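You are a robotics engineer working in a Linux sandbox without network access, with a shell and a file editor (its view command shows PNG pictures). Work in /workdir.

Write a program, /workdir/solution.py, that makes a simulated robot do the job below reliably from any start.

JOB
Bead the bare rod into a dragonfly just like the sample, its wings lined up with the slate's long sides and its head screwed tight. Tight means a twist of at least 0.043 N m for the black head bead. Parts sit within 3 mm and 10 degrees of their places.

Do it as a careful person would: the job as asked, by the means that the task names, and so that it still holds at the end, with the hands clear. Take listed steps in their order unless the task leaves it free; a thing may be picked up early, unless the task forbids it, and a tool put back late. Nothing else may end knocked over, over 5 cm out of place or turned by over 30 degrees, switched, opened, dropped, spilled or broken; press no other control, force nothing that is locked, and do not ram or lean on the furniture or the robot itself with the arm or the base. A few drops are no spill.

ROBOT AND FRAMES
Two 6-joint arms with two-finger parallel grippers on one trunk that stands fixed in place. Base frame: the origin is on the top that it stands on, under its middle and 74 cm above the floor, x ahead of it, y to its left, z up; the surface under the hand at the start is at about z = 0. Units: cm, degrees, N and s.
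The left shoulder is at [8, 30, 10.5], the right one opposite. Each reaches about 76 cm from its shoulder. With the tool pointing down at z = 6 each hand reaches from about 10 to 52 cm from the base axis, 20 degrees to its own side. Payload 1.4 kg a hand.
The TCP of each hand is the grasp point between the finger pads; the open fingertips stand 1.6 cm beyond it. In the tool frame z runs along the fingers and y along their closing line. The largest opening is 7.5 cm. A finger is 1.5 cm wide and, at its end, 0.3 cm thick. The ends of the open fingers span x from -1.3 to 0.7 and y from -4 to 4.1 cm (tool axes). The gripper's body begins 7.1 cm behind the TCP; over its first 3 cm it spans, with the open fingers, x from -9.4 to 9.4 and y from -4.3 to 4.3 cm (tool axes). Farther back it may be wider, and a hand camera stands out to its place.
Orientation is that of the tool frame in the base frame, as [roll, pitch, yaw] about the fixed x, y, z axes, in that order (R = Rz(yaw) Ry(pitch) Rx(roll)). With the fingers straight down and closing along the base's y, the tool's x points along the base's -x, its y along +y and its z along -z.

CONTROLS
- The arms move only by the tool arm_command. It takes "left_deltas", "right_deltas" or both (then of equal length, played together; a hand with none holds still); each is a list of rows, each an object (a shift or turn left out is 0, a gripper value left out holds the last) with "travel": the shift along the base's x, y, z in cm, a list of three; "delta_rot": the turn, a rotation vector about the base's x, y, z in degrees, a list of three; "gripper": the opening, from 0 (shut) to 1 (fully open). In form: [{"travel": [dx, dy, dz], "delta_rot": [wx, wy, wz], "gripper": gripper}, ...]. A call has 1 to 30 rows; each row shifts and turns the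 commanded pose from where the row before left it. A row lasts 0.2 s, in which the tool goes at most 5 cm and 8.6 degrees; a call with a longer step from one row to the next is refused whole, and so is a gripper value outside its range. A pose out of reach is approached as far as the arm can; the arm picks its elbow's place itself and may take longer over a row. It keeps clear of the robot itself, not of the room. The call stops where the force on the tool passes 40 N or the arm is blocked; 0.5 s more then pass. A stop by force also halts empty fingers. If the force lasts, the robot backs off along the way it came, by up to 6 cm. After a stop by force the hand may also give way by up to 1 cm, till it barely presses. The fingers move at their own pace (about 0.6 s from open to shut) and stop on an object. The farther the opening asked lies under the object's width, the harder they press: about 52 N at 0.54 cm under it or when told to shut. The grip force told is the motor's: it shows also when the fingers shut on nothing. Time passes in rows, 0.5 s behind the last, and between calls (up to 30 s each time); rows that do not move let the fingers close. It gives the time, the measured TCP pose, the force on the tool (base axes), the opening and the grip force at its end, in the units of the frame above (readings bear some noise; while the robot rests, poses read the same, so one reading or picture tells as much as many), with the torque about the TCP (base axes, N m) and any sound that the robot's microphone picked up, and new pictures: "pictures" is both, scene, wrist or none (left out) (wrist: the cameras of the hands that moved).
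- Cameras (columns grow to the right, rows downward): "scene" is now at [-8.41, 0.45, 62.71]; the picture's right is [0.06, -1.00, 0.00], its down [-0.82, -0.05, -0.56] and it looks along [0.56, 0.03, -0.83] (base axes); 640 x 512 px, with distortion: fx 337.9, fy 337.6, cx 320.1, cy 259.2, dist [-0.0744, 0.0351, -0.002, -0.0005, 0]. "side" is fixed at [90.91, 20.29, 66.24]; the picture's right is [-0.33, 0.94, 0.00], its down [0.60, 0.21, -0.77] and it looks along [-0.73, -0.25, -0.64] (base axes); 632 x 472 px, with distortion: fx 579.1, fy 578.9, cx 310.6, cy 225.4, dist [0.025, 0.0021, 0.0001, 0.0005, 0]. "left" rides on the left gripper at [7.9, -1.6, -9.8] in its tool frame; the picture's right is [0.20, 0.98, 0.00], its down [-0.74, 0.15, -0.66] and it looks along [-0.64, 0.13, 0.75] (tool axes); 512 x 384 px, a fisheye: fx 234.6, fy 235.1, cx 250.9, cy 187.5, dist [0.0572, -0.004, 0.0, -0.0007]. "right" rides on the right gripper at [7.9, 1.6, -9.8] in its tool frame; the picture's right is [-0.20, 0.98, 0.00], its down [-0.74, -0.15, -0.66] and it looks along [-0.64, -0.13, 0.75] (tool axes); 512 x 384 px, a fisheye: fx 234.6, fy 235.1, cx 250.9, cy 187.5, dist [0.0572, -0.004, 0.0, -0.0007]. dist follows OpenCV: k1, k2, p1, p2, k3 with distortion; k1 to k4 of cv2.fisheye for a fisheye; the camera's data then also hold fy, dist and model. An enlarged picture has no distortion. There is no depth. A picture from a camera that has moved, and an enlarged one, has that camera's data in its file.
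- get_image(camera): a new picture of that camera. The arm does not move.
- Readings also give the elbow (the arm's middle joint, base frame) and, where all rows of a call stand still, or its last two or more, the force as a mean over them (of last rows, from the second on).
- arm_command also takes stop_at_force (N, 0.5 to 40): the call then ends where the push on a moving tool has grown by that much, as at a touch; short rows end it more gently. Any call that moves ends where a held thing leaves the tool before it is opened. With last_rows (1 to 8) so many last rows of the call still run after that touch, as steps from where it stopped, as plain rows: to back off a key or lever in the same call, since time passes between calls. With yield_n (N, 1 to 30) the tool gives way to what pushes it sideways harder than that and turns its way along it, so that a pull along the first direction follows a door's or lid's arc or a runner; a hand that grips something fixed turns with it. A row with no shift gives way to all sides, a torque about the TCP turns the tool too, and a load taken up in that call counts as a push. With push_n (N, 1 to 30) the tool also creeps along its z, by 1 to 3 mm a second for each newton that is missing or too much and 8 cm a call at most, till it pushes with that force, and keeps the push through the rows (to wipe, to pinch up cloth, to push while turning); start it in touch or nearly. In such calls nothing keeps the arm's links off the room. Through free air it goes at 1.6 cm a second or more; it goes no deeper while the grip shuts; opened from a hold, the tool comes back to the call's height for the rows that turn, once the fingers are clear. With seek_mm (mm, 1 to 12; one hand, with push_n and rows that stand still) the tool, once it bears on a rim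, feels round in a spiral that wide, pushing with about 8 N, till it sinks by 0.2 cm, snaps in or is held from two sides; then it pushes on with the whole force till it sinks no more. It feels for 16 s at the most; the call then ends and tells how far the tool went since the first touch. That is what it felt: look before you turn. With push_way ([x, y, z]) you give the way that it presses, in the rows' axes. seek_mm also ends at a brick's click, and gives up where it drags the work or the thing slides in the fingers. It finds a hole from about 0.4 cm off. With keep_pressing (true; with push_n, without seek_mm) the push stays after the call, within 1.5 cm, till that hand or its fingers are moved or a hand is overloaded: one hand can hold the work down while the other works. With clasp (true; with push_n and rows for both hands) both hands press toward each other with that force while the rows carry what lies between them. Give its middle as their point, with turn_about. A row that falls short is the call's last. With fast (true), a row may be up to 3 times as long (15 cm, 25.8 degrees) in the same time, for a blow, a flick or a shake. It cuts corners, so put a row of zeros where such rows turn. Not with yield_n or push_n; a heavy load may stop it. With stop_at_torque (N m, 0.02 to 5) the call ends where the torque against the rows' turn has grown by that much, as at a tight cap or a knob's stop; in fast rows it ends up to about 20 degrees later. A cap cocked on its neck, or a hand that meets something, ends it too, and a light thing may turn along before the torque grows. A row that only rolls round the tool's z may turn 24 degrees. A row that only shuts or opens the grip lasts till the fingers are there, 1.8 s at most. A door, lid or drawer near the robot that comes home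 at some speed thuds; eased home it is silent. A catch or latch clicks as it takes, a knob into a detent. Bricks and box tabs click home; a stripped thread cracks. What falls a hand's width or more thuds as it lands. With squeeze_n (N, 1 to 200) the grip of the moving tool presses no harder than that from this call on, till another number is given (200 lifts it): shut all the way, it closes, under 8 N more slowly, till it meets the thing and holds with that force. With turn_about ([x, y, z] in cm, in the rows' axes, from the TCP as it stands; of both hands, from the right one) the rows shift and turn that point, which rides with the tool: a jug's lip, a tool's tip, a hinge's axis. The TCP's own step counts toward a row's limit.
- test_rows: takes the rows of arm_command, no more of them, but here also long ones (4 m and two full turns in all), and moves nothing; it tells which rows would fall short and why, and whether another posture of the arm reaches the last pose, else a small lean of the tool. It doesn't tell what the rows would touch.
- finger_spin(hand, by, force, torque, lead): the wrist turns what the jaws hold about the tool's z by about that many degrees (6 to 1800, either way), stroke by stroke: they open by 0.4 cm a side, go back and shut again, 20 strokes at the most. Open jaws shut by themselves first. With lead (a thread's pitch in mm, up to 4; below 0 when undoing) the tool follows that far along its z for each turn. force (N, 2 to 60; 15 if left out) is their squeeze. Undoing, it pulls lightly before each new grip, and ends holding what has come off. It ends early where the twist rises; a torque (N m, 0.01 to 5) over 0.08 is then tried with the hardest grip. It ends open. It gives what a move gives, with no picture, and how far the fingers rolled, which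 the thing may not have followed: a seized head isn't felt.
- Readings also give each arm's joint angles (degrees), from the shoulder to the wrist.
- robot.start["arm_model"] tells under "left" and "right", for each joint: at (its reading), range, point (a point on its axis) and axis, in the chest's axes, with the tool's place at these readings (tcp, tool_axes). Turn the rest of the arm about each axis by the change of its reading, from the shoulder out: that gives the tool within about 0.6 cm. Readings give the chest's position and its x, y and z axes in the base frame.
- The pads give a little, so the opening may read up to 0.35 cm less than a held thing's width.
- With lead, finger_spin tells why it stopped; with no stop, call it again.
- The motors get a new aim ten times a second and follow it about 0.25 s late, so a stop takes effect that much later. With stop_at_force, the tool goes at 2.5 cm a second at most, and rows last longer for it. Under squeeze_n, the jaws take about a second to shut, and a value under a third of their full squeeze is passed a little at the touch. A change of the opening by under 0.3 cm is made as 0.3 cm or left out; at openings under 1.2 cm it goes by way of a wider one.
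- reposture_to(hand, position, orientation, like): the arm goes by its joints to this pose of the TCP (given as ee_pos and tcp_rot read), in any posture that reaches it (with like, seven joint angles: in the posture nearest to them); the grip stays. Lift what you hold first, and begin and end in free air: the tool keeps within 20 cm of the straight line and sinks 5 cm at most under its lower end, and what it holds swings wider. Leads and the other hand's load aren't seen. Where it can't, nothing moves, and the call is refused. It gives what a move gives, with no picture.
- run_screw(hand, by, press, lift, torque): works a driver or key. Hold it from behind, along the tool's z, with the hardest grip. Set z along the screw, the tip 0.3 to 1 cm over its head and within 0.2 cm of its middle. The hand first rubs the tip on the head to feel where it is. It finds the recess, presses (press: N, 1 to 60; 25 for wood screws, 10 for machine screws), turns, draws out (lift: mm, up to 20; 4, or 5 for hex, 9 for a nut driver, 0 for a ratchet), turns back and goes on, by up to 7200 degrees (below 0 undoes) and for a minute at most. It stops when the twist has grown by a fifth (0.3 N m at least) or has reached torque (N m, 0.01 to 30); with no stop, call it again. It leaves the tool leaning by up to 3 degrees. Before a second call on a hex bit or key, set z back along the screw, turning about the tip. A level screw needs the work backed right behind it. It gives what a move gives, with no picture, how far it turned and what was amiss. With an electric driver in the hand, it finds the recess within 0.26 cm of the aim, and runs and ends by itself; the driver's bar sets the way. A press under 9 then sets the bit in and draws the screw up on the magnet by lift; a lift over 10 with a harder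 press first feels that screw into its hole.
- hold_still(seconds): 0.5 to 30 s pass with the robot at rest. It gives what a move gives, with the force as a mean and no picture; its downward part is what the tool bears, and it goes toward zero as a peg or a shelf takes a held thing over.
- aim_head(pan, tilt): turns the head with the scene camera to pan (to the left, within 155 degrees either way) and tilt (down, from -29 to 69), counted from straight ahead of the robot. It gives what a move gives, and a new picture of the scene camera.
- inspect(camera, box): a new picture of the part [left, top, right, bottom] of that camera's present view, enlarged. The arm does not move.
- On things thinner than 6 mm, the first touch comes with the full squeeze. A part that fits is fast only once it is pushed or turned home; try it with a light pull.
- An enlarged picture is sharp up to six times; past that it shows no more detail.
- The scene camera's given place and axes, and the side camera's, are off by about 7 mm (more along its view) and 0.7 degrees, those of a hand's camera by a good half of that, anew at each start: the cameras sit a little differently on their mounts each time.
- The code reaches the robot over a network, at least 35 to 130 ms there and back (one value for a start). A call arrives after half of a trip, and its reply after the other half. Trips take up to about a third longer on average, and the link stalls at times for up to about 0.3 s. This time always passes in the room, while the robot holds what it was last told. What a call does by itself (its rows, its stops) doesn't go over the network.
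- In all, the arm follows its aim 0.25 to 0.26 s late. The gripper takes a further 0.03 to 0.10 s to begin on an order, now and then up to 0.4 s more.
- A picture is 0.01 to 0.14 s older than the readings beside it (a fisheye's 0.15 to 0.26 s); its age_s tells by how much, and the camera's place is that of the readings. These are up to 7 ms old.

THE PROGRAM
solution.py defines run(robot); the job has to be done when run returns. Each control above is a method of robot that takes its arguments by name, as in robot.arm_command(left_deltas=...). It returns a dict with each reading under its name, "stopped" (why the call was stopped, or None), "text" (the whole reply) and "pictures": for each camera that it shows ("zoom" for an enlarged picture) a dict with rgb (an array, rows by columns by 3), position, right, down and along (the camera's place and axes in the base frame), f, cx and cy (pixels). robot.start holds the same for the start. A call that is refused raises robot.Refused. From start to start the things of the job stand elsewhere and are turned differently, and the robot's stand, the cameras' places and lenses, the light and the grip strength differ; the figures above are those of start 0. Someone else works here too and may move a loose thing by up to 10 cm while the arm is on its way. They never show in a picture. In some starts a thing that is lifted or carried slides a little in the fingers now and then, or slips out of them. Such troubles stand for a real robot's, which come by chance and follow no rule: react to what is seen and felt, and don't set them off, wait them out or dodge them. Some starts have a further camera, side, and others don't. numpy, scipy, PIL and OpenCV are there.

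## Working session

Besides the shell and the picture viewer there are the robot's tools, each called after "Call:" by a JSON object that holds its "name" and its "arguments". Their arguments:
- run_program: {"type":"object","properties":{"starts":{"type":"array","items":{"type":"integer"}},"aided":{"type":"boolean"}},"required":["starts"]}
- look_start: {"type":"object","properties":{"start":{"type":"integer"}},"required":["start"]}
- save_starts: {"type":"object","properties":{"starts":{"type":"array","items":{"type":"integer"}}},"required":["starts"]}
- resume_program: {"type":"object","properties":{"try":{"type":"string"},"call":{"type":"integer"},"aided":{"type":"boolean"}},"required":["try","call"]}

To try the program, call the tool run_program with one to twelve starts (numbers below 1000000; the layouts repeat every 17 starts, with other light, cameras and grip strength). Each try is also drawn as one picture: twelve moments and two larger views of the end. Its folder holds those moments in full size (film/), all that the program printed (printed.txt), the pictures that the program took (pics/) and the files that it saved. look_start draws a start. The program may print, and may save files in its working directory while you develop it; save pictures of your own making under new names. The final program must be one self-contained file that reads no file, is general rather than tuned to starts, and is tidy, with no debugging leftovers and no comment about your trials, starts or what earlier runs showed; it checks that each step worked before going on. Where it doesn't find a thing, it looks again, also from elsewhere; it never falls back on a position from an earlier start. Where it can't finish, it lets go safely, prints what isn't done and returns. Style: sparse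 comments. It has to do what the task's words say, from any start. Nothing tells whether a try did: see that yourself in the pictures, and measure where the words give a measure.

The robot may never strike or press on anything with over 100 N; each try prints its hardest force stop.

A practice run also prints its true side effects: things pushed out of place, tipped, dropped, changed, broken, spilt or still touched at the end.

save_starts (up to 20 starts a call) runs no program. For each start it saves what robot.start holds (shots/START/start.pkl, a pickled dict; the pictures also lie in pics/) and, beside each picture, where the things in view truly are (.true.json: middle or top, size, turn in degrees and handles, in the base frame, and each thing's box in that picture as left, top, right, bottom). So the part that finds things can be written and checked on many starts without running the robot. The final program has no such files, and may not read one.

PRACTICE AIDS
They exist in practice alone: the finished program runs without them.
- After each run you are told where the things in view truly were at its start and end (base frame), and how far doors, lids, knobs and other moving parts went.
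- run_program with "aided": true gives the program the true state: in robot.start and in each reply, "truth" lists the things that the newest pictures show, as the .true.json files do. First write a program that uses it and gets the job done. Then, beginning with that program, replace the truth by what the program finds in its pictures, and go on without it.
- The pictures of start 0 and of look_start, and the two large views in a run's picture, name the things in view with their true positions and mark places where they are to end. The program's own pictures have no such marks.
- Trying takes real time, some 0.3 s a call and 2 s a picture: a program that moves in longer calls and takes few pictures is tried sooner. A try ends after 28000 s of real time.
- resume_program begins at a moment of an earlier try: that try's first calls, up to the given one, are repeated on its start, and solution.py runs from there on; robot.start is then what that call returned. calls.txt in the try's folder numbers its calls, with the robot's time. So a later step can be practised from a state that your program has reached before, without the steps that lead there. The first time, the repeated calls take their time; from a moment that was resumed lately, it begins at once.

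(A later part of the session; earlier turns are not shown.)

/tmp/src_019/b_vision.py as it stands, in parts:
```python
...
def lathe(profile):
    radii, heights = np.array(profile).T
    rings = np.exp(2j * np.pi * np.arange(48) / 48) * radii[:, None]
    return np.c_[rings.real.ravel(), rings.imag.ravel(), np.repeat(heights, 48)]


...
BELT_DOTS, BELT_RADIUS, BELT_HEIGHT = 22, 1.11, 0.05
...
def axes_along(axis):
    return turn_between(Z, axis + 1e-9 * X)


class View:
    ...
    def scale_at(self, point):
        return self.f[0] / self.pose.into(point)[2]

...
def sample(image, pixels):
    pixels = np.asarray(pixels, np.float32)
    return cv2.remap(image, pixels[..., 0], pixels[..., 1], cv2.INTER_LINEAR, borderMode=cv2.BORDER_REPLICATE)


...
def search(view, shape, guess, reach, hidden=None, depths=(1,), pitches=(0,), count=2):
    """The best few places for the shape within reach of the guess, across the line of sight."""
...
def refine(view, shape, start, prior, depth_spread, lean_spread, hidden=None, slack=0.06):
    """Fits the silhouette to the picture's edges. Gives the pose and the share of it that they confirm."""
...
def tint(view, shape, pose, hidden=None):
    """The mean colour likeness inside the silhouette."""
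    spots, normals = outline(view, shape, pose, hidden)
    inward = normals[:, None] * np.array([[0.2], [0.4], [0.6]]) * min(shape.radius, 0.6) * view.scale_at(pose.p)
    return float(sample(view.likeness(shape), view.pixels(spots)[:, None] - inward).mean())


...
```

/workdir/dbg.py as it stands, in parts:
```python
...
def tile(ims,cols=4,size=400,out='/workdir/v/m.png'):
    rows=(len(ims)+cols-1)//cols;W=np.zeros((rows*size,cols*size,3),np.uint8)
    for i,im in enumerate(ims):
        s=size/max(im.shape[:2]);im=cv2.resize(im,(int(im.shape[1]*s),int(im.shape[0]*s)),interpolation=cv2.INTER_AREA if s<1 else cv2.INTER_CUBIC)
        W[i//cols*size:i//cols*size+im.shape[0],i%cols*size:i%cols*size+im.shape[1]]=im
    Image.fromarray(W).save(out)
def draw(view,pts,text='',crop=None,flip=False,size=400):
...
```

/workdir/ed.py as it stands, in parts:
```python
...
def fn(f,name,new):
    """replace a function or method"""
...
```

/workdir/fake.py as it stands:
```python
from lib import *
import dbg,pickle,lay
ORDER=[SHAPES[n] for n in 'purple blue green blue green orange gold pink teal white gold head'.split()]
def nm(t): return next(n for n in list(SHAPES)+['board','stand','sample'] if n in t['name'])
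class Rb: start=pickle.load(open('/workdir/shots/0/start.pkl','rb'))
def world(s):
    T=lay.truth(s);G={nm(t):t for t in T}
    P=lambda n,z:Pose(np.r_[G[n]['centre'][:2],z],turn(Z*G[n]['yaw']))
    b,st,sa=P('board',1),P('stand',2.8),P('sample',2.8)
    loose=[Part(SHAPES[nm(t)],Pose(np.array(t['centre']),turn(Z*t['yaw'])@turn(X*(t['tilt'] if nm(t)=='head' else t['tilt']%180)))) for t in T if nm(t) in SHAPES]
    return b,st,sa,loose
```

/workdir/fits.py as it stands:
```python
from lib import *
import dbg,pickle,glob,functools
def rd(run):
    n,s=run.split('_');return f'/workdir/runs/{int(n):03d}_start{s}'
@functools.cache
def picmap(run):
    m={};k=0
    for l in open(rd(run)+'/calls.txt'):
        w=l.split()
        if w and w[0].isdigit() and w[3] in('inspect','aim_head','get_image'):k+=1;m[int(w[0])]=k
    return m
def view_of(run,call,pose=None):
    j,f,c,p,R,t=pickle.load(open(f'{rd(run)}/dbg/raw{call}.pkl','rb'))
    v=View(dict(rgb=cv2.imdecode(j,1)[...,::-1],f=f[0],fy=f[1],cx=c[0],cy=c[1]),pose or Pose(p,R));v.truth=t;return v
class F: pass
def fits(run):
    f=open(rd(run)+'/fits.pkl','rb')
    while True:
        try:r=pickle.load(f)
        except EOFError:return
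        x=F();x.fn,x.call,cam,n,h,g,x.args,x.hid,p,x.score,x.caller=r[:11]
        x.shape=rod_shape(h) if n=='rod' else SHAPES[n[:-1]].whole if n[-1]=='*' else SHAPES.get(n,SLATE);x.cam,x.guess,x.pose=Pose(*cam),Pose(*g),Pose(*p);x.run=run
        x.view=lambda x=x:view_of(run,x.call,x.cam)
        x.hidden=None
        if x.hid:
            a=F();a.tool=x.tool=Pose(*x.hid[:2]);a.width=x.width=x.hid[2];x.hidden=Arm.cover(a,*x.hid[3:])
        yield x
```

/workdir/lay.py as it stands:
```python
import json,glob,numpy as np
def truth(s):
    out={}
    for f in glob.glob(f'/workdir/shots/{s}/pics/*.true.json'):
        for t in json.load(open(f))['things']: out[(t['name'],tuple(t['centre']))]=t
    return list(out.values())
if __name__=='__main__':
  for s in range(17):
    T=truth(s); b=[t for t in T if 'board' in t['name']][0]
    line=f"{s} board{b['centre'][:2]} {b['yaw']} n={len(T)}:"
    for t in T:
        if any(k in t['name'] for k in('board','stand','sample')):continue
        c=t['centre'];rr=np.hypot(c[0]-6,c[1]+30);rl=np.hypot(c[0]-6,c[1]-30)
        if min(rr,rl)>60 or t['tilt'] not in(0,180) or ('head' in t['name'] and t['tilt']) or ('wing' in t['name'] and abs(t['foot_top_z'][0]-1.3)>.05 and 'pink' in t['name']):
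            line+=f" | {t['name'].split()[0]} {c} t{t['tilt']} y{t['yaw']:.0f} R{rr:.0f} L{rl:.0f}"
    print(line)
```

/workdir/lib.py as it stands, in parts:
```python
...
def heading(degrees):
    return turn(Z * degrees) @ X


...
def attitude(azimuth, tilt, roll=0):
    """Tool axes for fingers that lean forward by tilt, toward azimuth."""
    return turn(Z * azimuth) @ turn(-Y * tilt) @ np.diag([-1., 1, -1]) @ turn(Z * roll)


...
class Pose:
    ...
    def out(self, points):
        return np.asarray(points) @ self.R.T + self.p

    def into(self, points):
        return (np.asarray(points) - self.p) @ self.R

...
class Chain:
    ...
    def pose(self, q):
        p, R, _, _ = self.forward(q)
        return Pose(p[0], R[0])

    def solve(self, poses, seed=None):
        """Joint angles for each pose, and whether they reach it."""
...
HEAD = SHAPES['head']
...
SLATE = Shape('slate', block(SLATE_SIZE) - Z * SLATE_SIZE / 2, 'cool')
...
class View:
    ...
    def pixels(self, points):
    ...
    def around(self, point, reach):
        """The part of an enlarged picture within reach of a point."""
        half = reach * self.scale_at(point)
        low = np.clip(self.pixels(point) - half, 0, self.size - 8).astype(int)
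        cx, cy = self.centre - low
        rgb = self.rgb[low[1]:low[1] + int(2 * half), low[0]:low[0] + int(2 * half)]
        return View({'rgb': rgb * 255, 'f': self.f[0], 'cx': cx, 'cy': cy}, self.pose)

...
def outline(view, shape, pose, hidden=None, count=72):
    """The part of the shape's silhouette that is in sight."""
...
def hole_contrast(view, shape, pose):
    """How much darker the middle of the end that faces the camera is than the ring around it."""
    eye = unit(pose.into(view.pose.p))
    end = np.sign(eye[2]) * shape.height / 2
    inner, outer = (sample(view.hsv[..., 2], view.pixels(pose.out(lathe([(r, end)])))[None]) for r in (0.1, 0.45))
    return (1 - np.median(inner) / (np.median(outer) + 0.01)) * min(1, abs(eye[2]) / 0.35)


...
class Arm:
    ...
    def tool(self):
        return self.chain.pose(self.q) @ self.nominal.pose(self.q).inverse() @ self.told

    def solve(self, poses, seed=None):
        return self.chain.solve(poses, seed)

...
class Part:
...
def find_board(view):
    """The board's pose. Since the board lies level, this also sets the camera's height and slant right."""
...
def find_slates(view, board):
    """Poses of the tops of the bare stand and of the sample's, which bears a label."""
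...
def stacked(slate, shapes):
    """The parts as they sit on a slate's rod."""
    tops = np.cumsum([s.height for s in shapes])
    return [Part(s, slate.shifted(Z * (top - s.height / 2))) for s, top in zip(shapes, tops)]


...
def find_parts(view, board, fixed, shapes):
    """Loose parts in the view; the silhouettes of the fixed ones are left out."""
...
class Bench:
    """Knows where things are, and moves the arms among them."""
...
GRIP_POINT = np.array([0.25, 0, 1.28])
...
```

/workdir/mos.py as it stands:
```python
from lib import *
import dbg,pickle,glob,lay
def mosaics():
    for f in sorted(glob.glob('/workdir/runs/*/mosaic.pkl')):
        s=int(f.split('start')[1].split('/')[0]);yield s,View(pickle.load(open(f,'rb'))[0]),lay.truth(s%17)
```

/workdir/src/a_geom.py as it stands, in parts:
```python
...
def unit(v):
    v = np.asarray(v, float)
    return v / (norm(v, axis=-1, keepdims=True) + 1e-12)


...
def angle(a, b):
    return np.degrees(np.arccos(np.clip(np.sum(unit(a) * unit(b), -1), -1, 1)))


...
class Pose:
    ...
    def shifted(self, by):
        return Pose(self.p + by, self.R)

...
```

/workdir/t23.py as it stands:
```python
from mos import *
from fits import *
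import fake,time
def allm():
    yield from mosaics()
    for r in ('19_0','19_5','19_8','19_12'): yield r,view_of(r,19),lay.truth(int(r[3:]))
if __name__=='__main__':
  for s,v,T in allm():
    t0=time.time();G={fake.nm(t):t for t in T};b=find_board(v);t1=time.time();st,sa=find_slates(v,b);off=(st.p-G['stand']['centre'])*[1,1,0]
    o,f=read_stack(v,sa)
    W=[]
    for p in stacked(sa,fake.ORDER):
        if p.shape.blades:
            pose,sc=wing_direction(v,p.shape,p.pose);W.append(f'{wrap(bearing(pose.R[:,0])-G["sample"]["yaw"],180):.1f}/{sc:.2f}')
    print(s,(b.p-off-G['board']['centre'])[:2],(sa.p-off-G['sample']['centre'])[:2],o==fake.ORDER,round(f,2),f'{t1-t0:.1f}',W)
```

```bash
cd /workdir; python lay.py | cut -c1-330; cat > t24.py <<'E'
from fake import *
B=Bench(Rb);a=B.arms[0];print(a.chain.points,a.chain.tool.into(a.chain.points[3:]),a.chain.at, Rb.start['arm_model']['left']['range'])
for low in (22,12,0):
  a.chain.low[2]=low
  for t in (50,56,62,68,74,80):
    row=[]
    for roll in (-110,-90,-70,-55,-30,0,30,55,70,90,110):
        best=0
        for sw in (-20,-10,0,10,20):
            R=attitude(-22+sw,t,roll);rs=np.arange(64,82,.25)
            q,ok=a.solve([Pose(a.chain.base*[1,1,0]+r*heading(-22)+Z*1.1-R@GRIP_POINT,R) for r in rs],[-22,80,30,0,90,roll])
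            best=max(best,rs[ok].max() if ok.any() else 0)
        row.append(best)
    print(low,t,np.array(row))
E
python t24.py
```

```text
0 board[37.5, 6.5] 0.0 n=16:
1 board[39.1, 6.0] 0.0 n=16: | gold [64.8, 5.1, 1.5] t0 y-20 R68 L64
2 board[37.5, 6.5] 0.0 n=16: | pink [38.3, 13.8, 2.2] t0 y10 R54 L36 | gold [71.3, 4.5, 0.5] t180 y-130 R74 L70
3 board[37.5, 6.5] 0.0 n=16: | pink [21.7, 20.9, 1.7] t7 y-165 R53 L18 | gold [65.4, 3.2, 1.5] t0 y-44 R68 L65
4 board[42.2, 5.5] 2.0 n=16: | purple [61.8, 5.0, 1.8] t0 y117 R66 L61 | green [63.1, 0.1, 1.7] t0 y-98 R65 L64 | pink [22.4, 6.8, 2.2] t0 y20 R40 L28
5 board[42.5, -6.5] 180.0 n=16: | green [65.5, -6.0, 1.7] t0 y-5 R64 L70 | pink [64.8, -22.6, 1.7] t7 y45 R59 L79
6 board[42.5, 6.5] 0.0 n=16: | gold [63.0, -10.8, 0.5] t180 y111 R60 L70 | black [74.9, 2.5, 1.0] t0 y85 R76 L74
7 board[37.6, 6.3] -1.0 n=16: | pink [33.8, 19.9, 1.7] t7 y-52 R57 L30 | black [66.6, 7.6, 2.0] t0 y-153 R71 L65
8 board[37.5, 6.5] 0.0 n=16: | pink [38.7, 21.1, 1.7] t7 y127 R61 L34
9 board[37.5, 6.5] 0.0 n=16: | pink [23.5, 23.0, 1.2] t0 y179 R56 L19 | large [30.4, -9.2, 1.1] t32 y-35 R32 L46
10 board[37.5, 6.5] 0.0 n=16: | green [18.7, -12.1, 0.7] t90 y9 R22 L44 | green [67.6, 8.0, 1.7] t0 y75 R72 L65 | black [45.2, -11.1, 1.0] t180 y-33 R44 L57
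11 board[43.1, 5.9] 2.0 n=16: | purple [62.1, 8.0, 1.8] t0 y-154 R68 L60 | green [41.8, -13.4, 0.7] t90 y-179 R39 L56 | pink [38.8, 21.2, 1.7] t7 y-144 R61 L34 | black [64.2, -10.1, 1.0] t90 y10 R62 L71
12 board[39.9, 6.3] 0.0 n=16:
13 board[38.6, 5.5] 0.0 n=16: | blue [42.7, 23.8, 0.7] t90 y-150 R65 L37 | green [62.1, 2.7, 1.7] t0 y-18 R65 L62 | pink [35.6, 12.1, 2.2] t0 y168 R51 L35
14 board[37.5, 6.5] 0.0 n=16: | green [67.8, 4.1, 1.7] t0 y-59 R71 L67 | pink [18.0, 21.4, 1.7] t7 y21 R53 L15 | gold [64.4, 8.8, 1.5] t0 y40 R70 L62
15 board[37.5, 6.5] 0.0 n=16: | gold [36.6, 21.9, 0.8] t90 y179 R60 L32 | pink [18.8, 21.3, 1.2] t0 y-179 R53 L15 | gold [66.3, 4.6, 1.5] t0 y175 R70 L65
16 board[40.0, 7.1] -3.0 n=16: | pink [30.7, 9.2, 2.2] t0 y104 R46 L32 | gold [69.1, -1.7, 1.5] t0 y-39 R69 L71
[[ 5.99 30.    6.41]
 [ 7.99 29.98 10.5 ]
 [19.23 29.86 34.39]
 [44.43 29.61 35.44]
 [48.29 29.57 27.99]
 [44.3  29.57 24.51]] [[ -4.4   -0.08 -24.04]
 [ -8.35  -0.05 -16.64]
 [ -4.41  -0.   -13.11]] [ 0.58 25.2  76.19 79.32 89.35  0.76] [[-148.0, 173.0], [-88.0, 118.0], [0.0, 0.0], [2.0, 175.0], [-88.0, 88.0], [2.0, 178.0], [-118.0, 118.0]]
22 50 [ 0.   73.   71.75 70.75 69.5  68.75 69.5  70.75 71.75  0.    0.  ]
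22 56 [ 0.   74.75 73.5  72.75 71.75 71.   71.75 72.75 73.5   0.    0.  ]
22 62 [ 0.   76.25 75.25 74.75 73.75 73.   73.75 74.75 75.25  0.    0.  ]
22 68 [ 0.   77.25 76.75 76.25 75.25 75.   75.25 76.25 76.75  0.    0.  ]
22 74 [ 0.   78.25 77.75 77.25 76.75 76.5  76.75 77.25 77.75  0.    0.  ]
22 80 [ 0.   78.5  78.5  78.25 77.75 77.5  77.75 78.25 78.5   0.    0.  ]
12 50 [ 0.   73.   71.75 71.   69.5  69.   69.5  71.   71.75  0.    0.  ]
12 56 [ 0.   74.75 73.75 73.   71.75 71.25 71.75 73.   73.75  0.    0.  ]
12 62 [ 0.   76.5  75.5  74.75 73.75 73.25 73.75 74.75 75.5   0.    0.  ]
12 68 [ 0.   77.5  77.   76.25 75.5  75.   75.5  76.5  77.    0.    0.  ]
12 74 [ 0.   78.25 78.   77.5  77.   76.5  77.   77.5  78.    0.    0.  ]
12 80 [ 0.   78.75 78.5  78.25 78.   77.75 78.   78.25 78.5   0.    0.  ]
0 50 [ 0.   73.   71.75 71.   69.5  69.   69.5  71.   71.75  0.    0.  ]
0 56 [ 0.   75.   73.75 73.   71.75 71.25 71.75 73.   73.75  0.    0.  ]
0 62 [ 0.   76.5  75.5  74.75 73.75 73.25 73.75 74.75 75.5   0.    0.  ]
0 68 [ 0.   77.5  77.   76.25 75.5  75.   75.5  76.5  77.    0.    0.  ]
0 74 [ 0.   78.25 78.   77.5  77.   76.5  77.   77.5  78.    0.    0.  ]
0 80 [ 0.   78.75 78.5  78.25 78.   77.75 78.   78.25 78.5   0.    0.  ]
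```

```bash
cd /workdir; cat > t25.py <<'E'
from t23 import *
ims=[]
for s,v,T in allm():
    if s not in(19,23,24,27,28,'19_5','19_12',31):continue
    G={fake.nm(t):t for t in T};b=find_board(v);st,sa=find_slates(v,b)
    p=find_parts(v,b,stacked(sa,fake.ORDER)+[Part(SLATE,st),Part(SLATE,sa)],[HEAD])[0]
    w=v.around(p.pose.p,2.5);w.rgb=w.rgb**.6
    ims.append(dbg.draw(w,[w.pixels(outline(w,HEAD,p.pose,count=16)[0]),w.pixels(p.pose.out(-Z))],f"{s} t{G['head']['tilt']} {p.pose.R[:,2]} {p.score:.2f} h{hole_contrast(v,HEAD,p.pose):.2f}",crop=1.6,size=360))
dbg.tile(ims,4,360)
E
rm -f v/m.png; python t25.py
```

```text
(no output)
```

View /workdir/v/m.png

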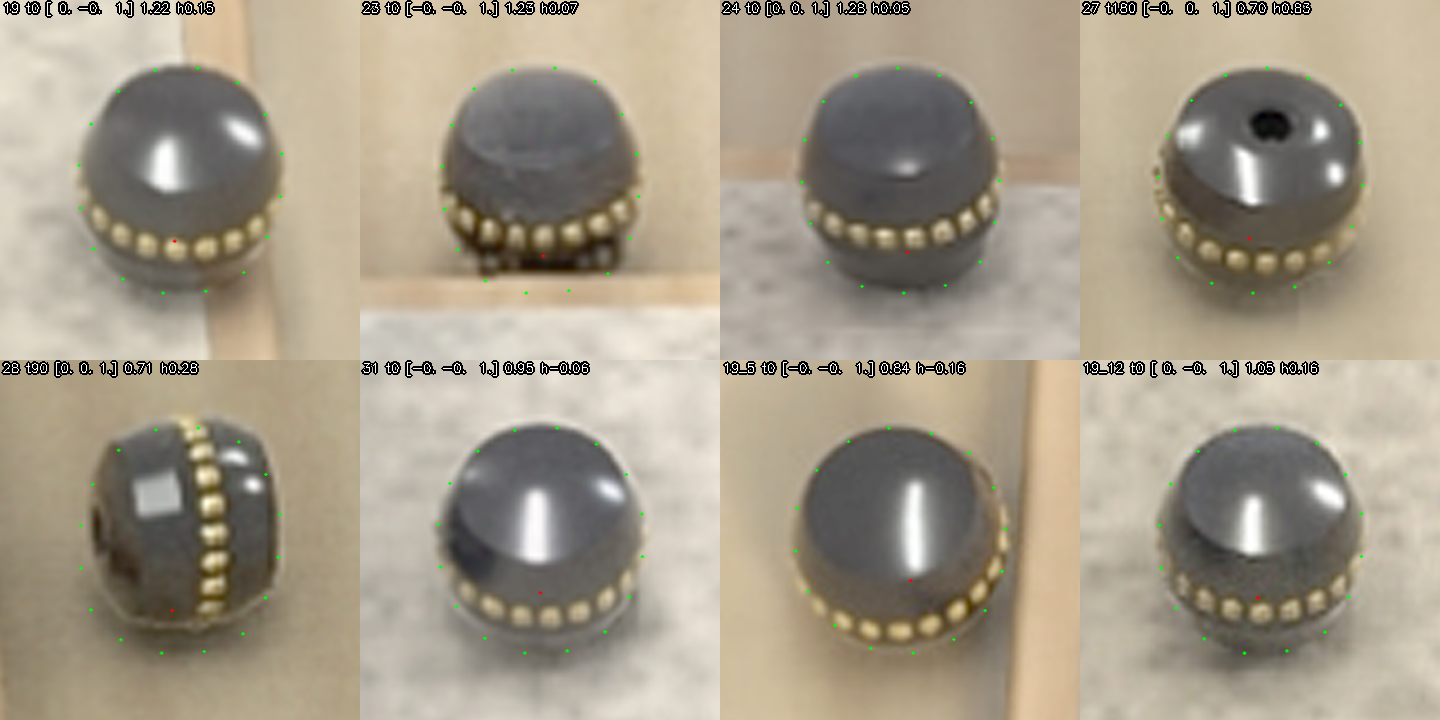

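```bash
cd /workdir; python - <<'E'
from ed import *
f='src/b_vision.py'
fn(f,'belt_contrast','''
def orient_head(view, pose):
    """The belt gives the head's axis, and the hole its lower end. Gives the pose and how clear the belt is."""
    near, eye, scale = view.around(pose.p, 1.8), unit(view.pose.p - pose.p), view.scale_at(pose.p)
    disc = cv2.getStructuringElement(cv2.MORPH_ELLIPSE, (int(0.5 * scale) | 1,) * 2)
    dots = cv2.GaussianBlur(cv2.morphologyEx(near.lab[..., 2], cv2.MORPH_TOPHAT, disc), (0, 0), 0.09 * scale)
    axes = np.array([np.sin(a) * heading(b) + np.cos(a) * Z for a in np.radians(np.arange(12, 91, 3)) for b in range(0, 360, 4)])
    axes, angles = axes @ axes_along(eye).T, np.radians(np.arange(-60, 61, 4))[:, None]
    fronts = unit(eye - axes * (axes @ eye)[:, None])
    arcs = pose.p + BELT_RADIUS * (fronts[:, None] * np.cos(angles) + np.cross(axes, fronts)[:, None] * np.sin(angles))
    scores = np.sqrt(sample(dots, near.pixels(arcs)) + 1e-3).mean(1) ** 2
    axis = axes[scores.argmax()]
    if axis @ eye < 0.3:
        axis = axis * np.sign(axis @ pose.R[:, 2] + 1e-9)
    elif pit_contrast(near, Pose(pose.p + axis, axes_along(axis))) > 0.45:
        axis = -axis
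    return Pose(pose.p, axes_along(axis)), min(1, scores.max() / 6)


def pit_contrast(view, face):
    """How much darker the darkest spot near the middle of a face is than all around it."""
    middles = np.dstack(np.meshgrid(*[np.linspace(-0.3, 0.3, 11)] * 2, 0)).reshape(-1, 1, 3)
    inner, outer = (sample(view.hsv[..., 2], view.pixels(face.out(middles + lathe([(r, 0)])))) for r in (0.08, 0.36))
    return np.max(1 - (inner.mean(1) + 0.01) / (np.percentile(outer, 15, axis=1) + 0.01))
''')
fn(f,'identify','''
def identify(view, shape, expected, reach, depth_spread, lean_spread):
    """The pose of a loose bead that may stand, lean or lie, and its score."""
    if shape is HEAD:
        pose = search(view, shape, expected, reach, count=1)[0]
        for _ in range(2):
            pose, belt = orient_head(view, pose)
            pose, score = refine(view, shape, pose, Pose(expected.p, pose.R), depth_spread, 0.5)
        return pose, (score + 0.4 * belt) * min(1, tint(view, shape, pose) / 0.3)
    axes = [Z] + [heading(a) for a in range(0, 180, 30)] + [unit(heading(a) + 1.3 * Z) for a in range(0, 360, 90)]
    fits = []
    for guess in [expected] + [Pose(expected.p, axes_along(axis)) for axis in axes if angle(axis, expected.R[:, 2]) > 10]:
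        start = search(view, shape, guess, reach, count=1)[0]
        pose, score = refine(view, shape, start, guess, depth_spread, lean_spread if guess is expected else 10)
        score = (score + 0.4 * hole_contrast(view, shape, pose)) * min(1, tint(view, shape, pose) / 0.3)
        fits.append((pose, score + (0.12 if guess is expected else -0.08 * (0.3 < abs(pose.R[2, 2]) < 0.97))))
    return max(fits, key=lambda fit: fit[1])
''')
fn('src/a_geom.py','heading','''
def heading(degrees):
    return np.array([np.cos(np.radians(degrees)), np.sin(np.radians(degrees)), 0])
''')
E
python build.py; sed -i 's/h{hole_contrast(v,HEAD,p.pose):.2f}/h{pit_contrast(v,p.pose.shifted(p.pose.R[:,2]*np.sign(p.pose.into(v.pose.p)[2]))):.2f}/; s/^dbg.tile.*//' t25.py; cat >> t25.py <<'E'
for r in ('19_0','19_5','19_8','19_12'):
    for x in fits(r):
        if x.shape is HEAD and x.fn=='identify':
            v=x.view();p,s=identify(v,HEAD,x.guess,*x.args);w=v.around(p.p,2.5);w.rgb=w.rgb**.6
            ims.append(dbg.draw(w,[w.pixels(outline(w,HEAD,p,count=16)[0]),w.pixels(p.out(Z))],f"{r} {p.R[:,2]} {s:.2f} h{pit_contrast(v,p.shifted(p.R[:,2]*np.sign(p.into(v.pose.p)[2]))):.2f}",crop=1.6,size=360))
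dbg.tile(ims,5,290)
E
rm -f v/m.png; python t25.py
```

```text
(no output)
```

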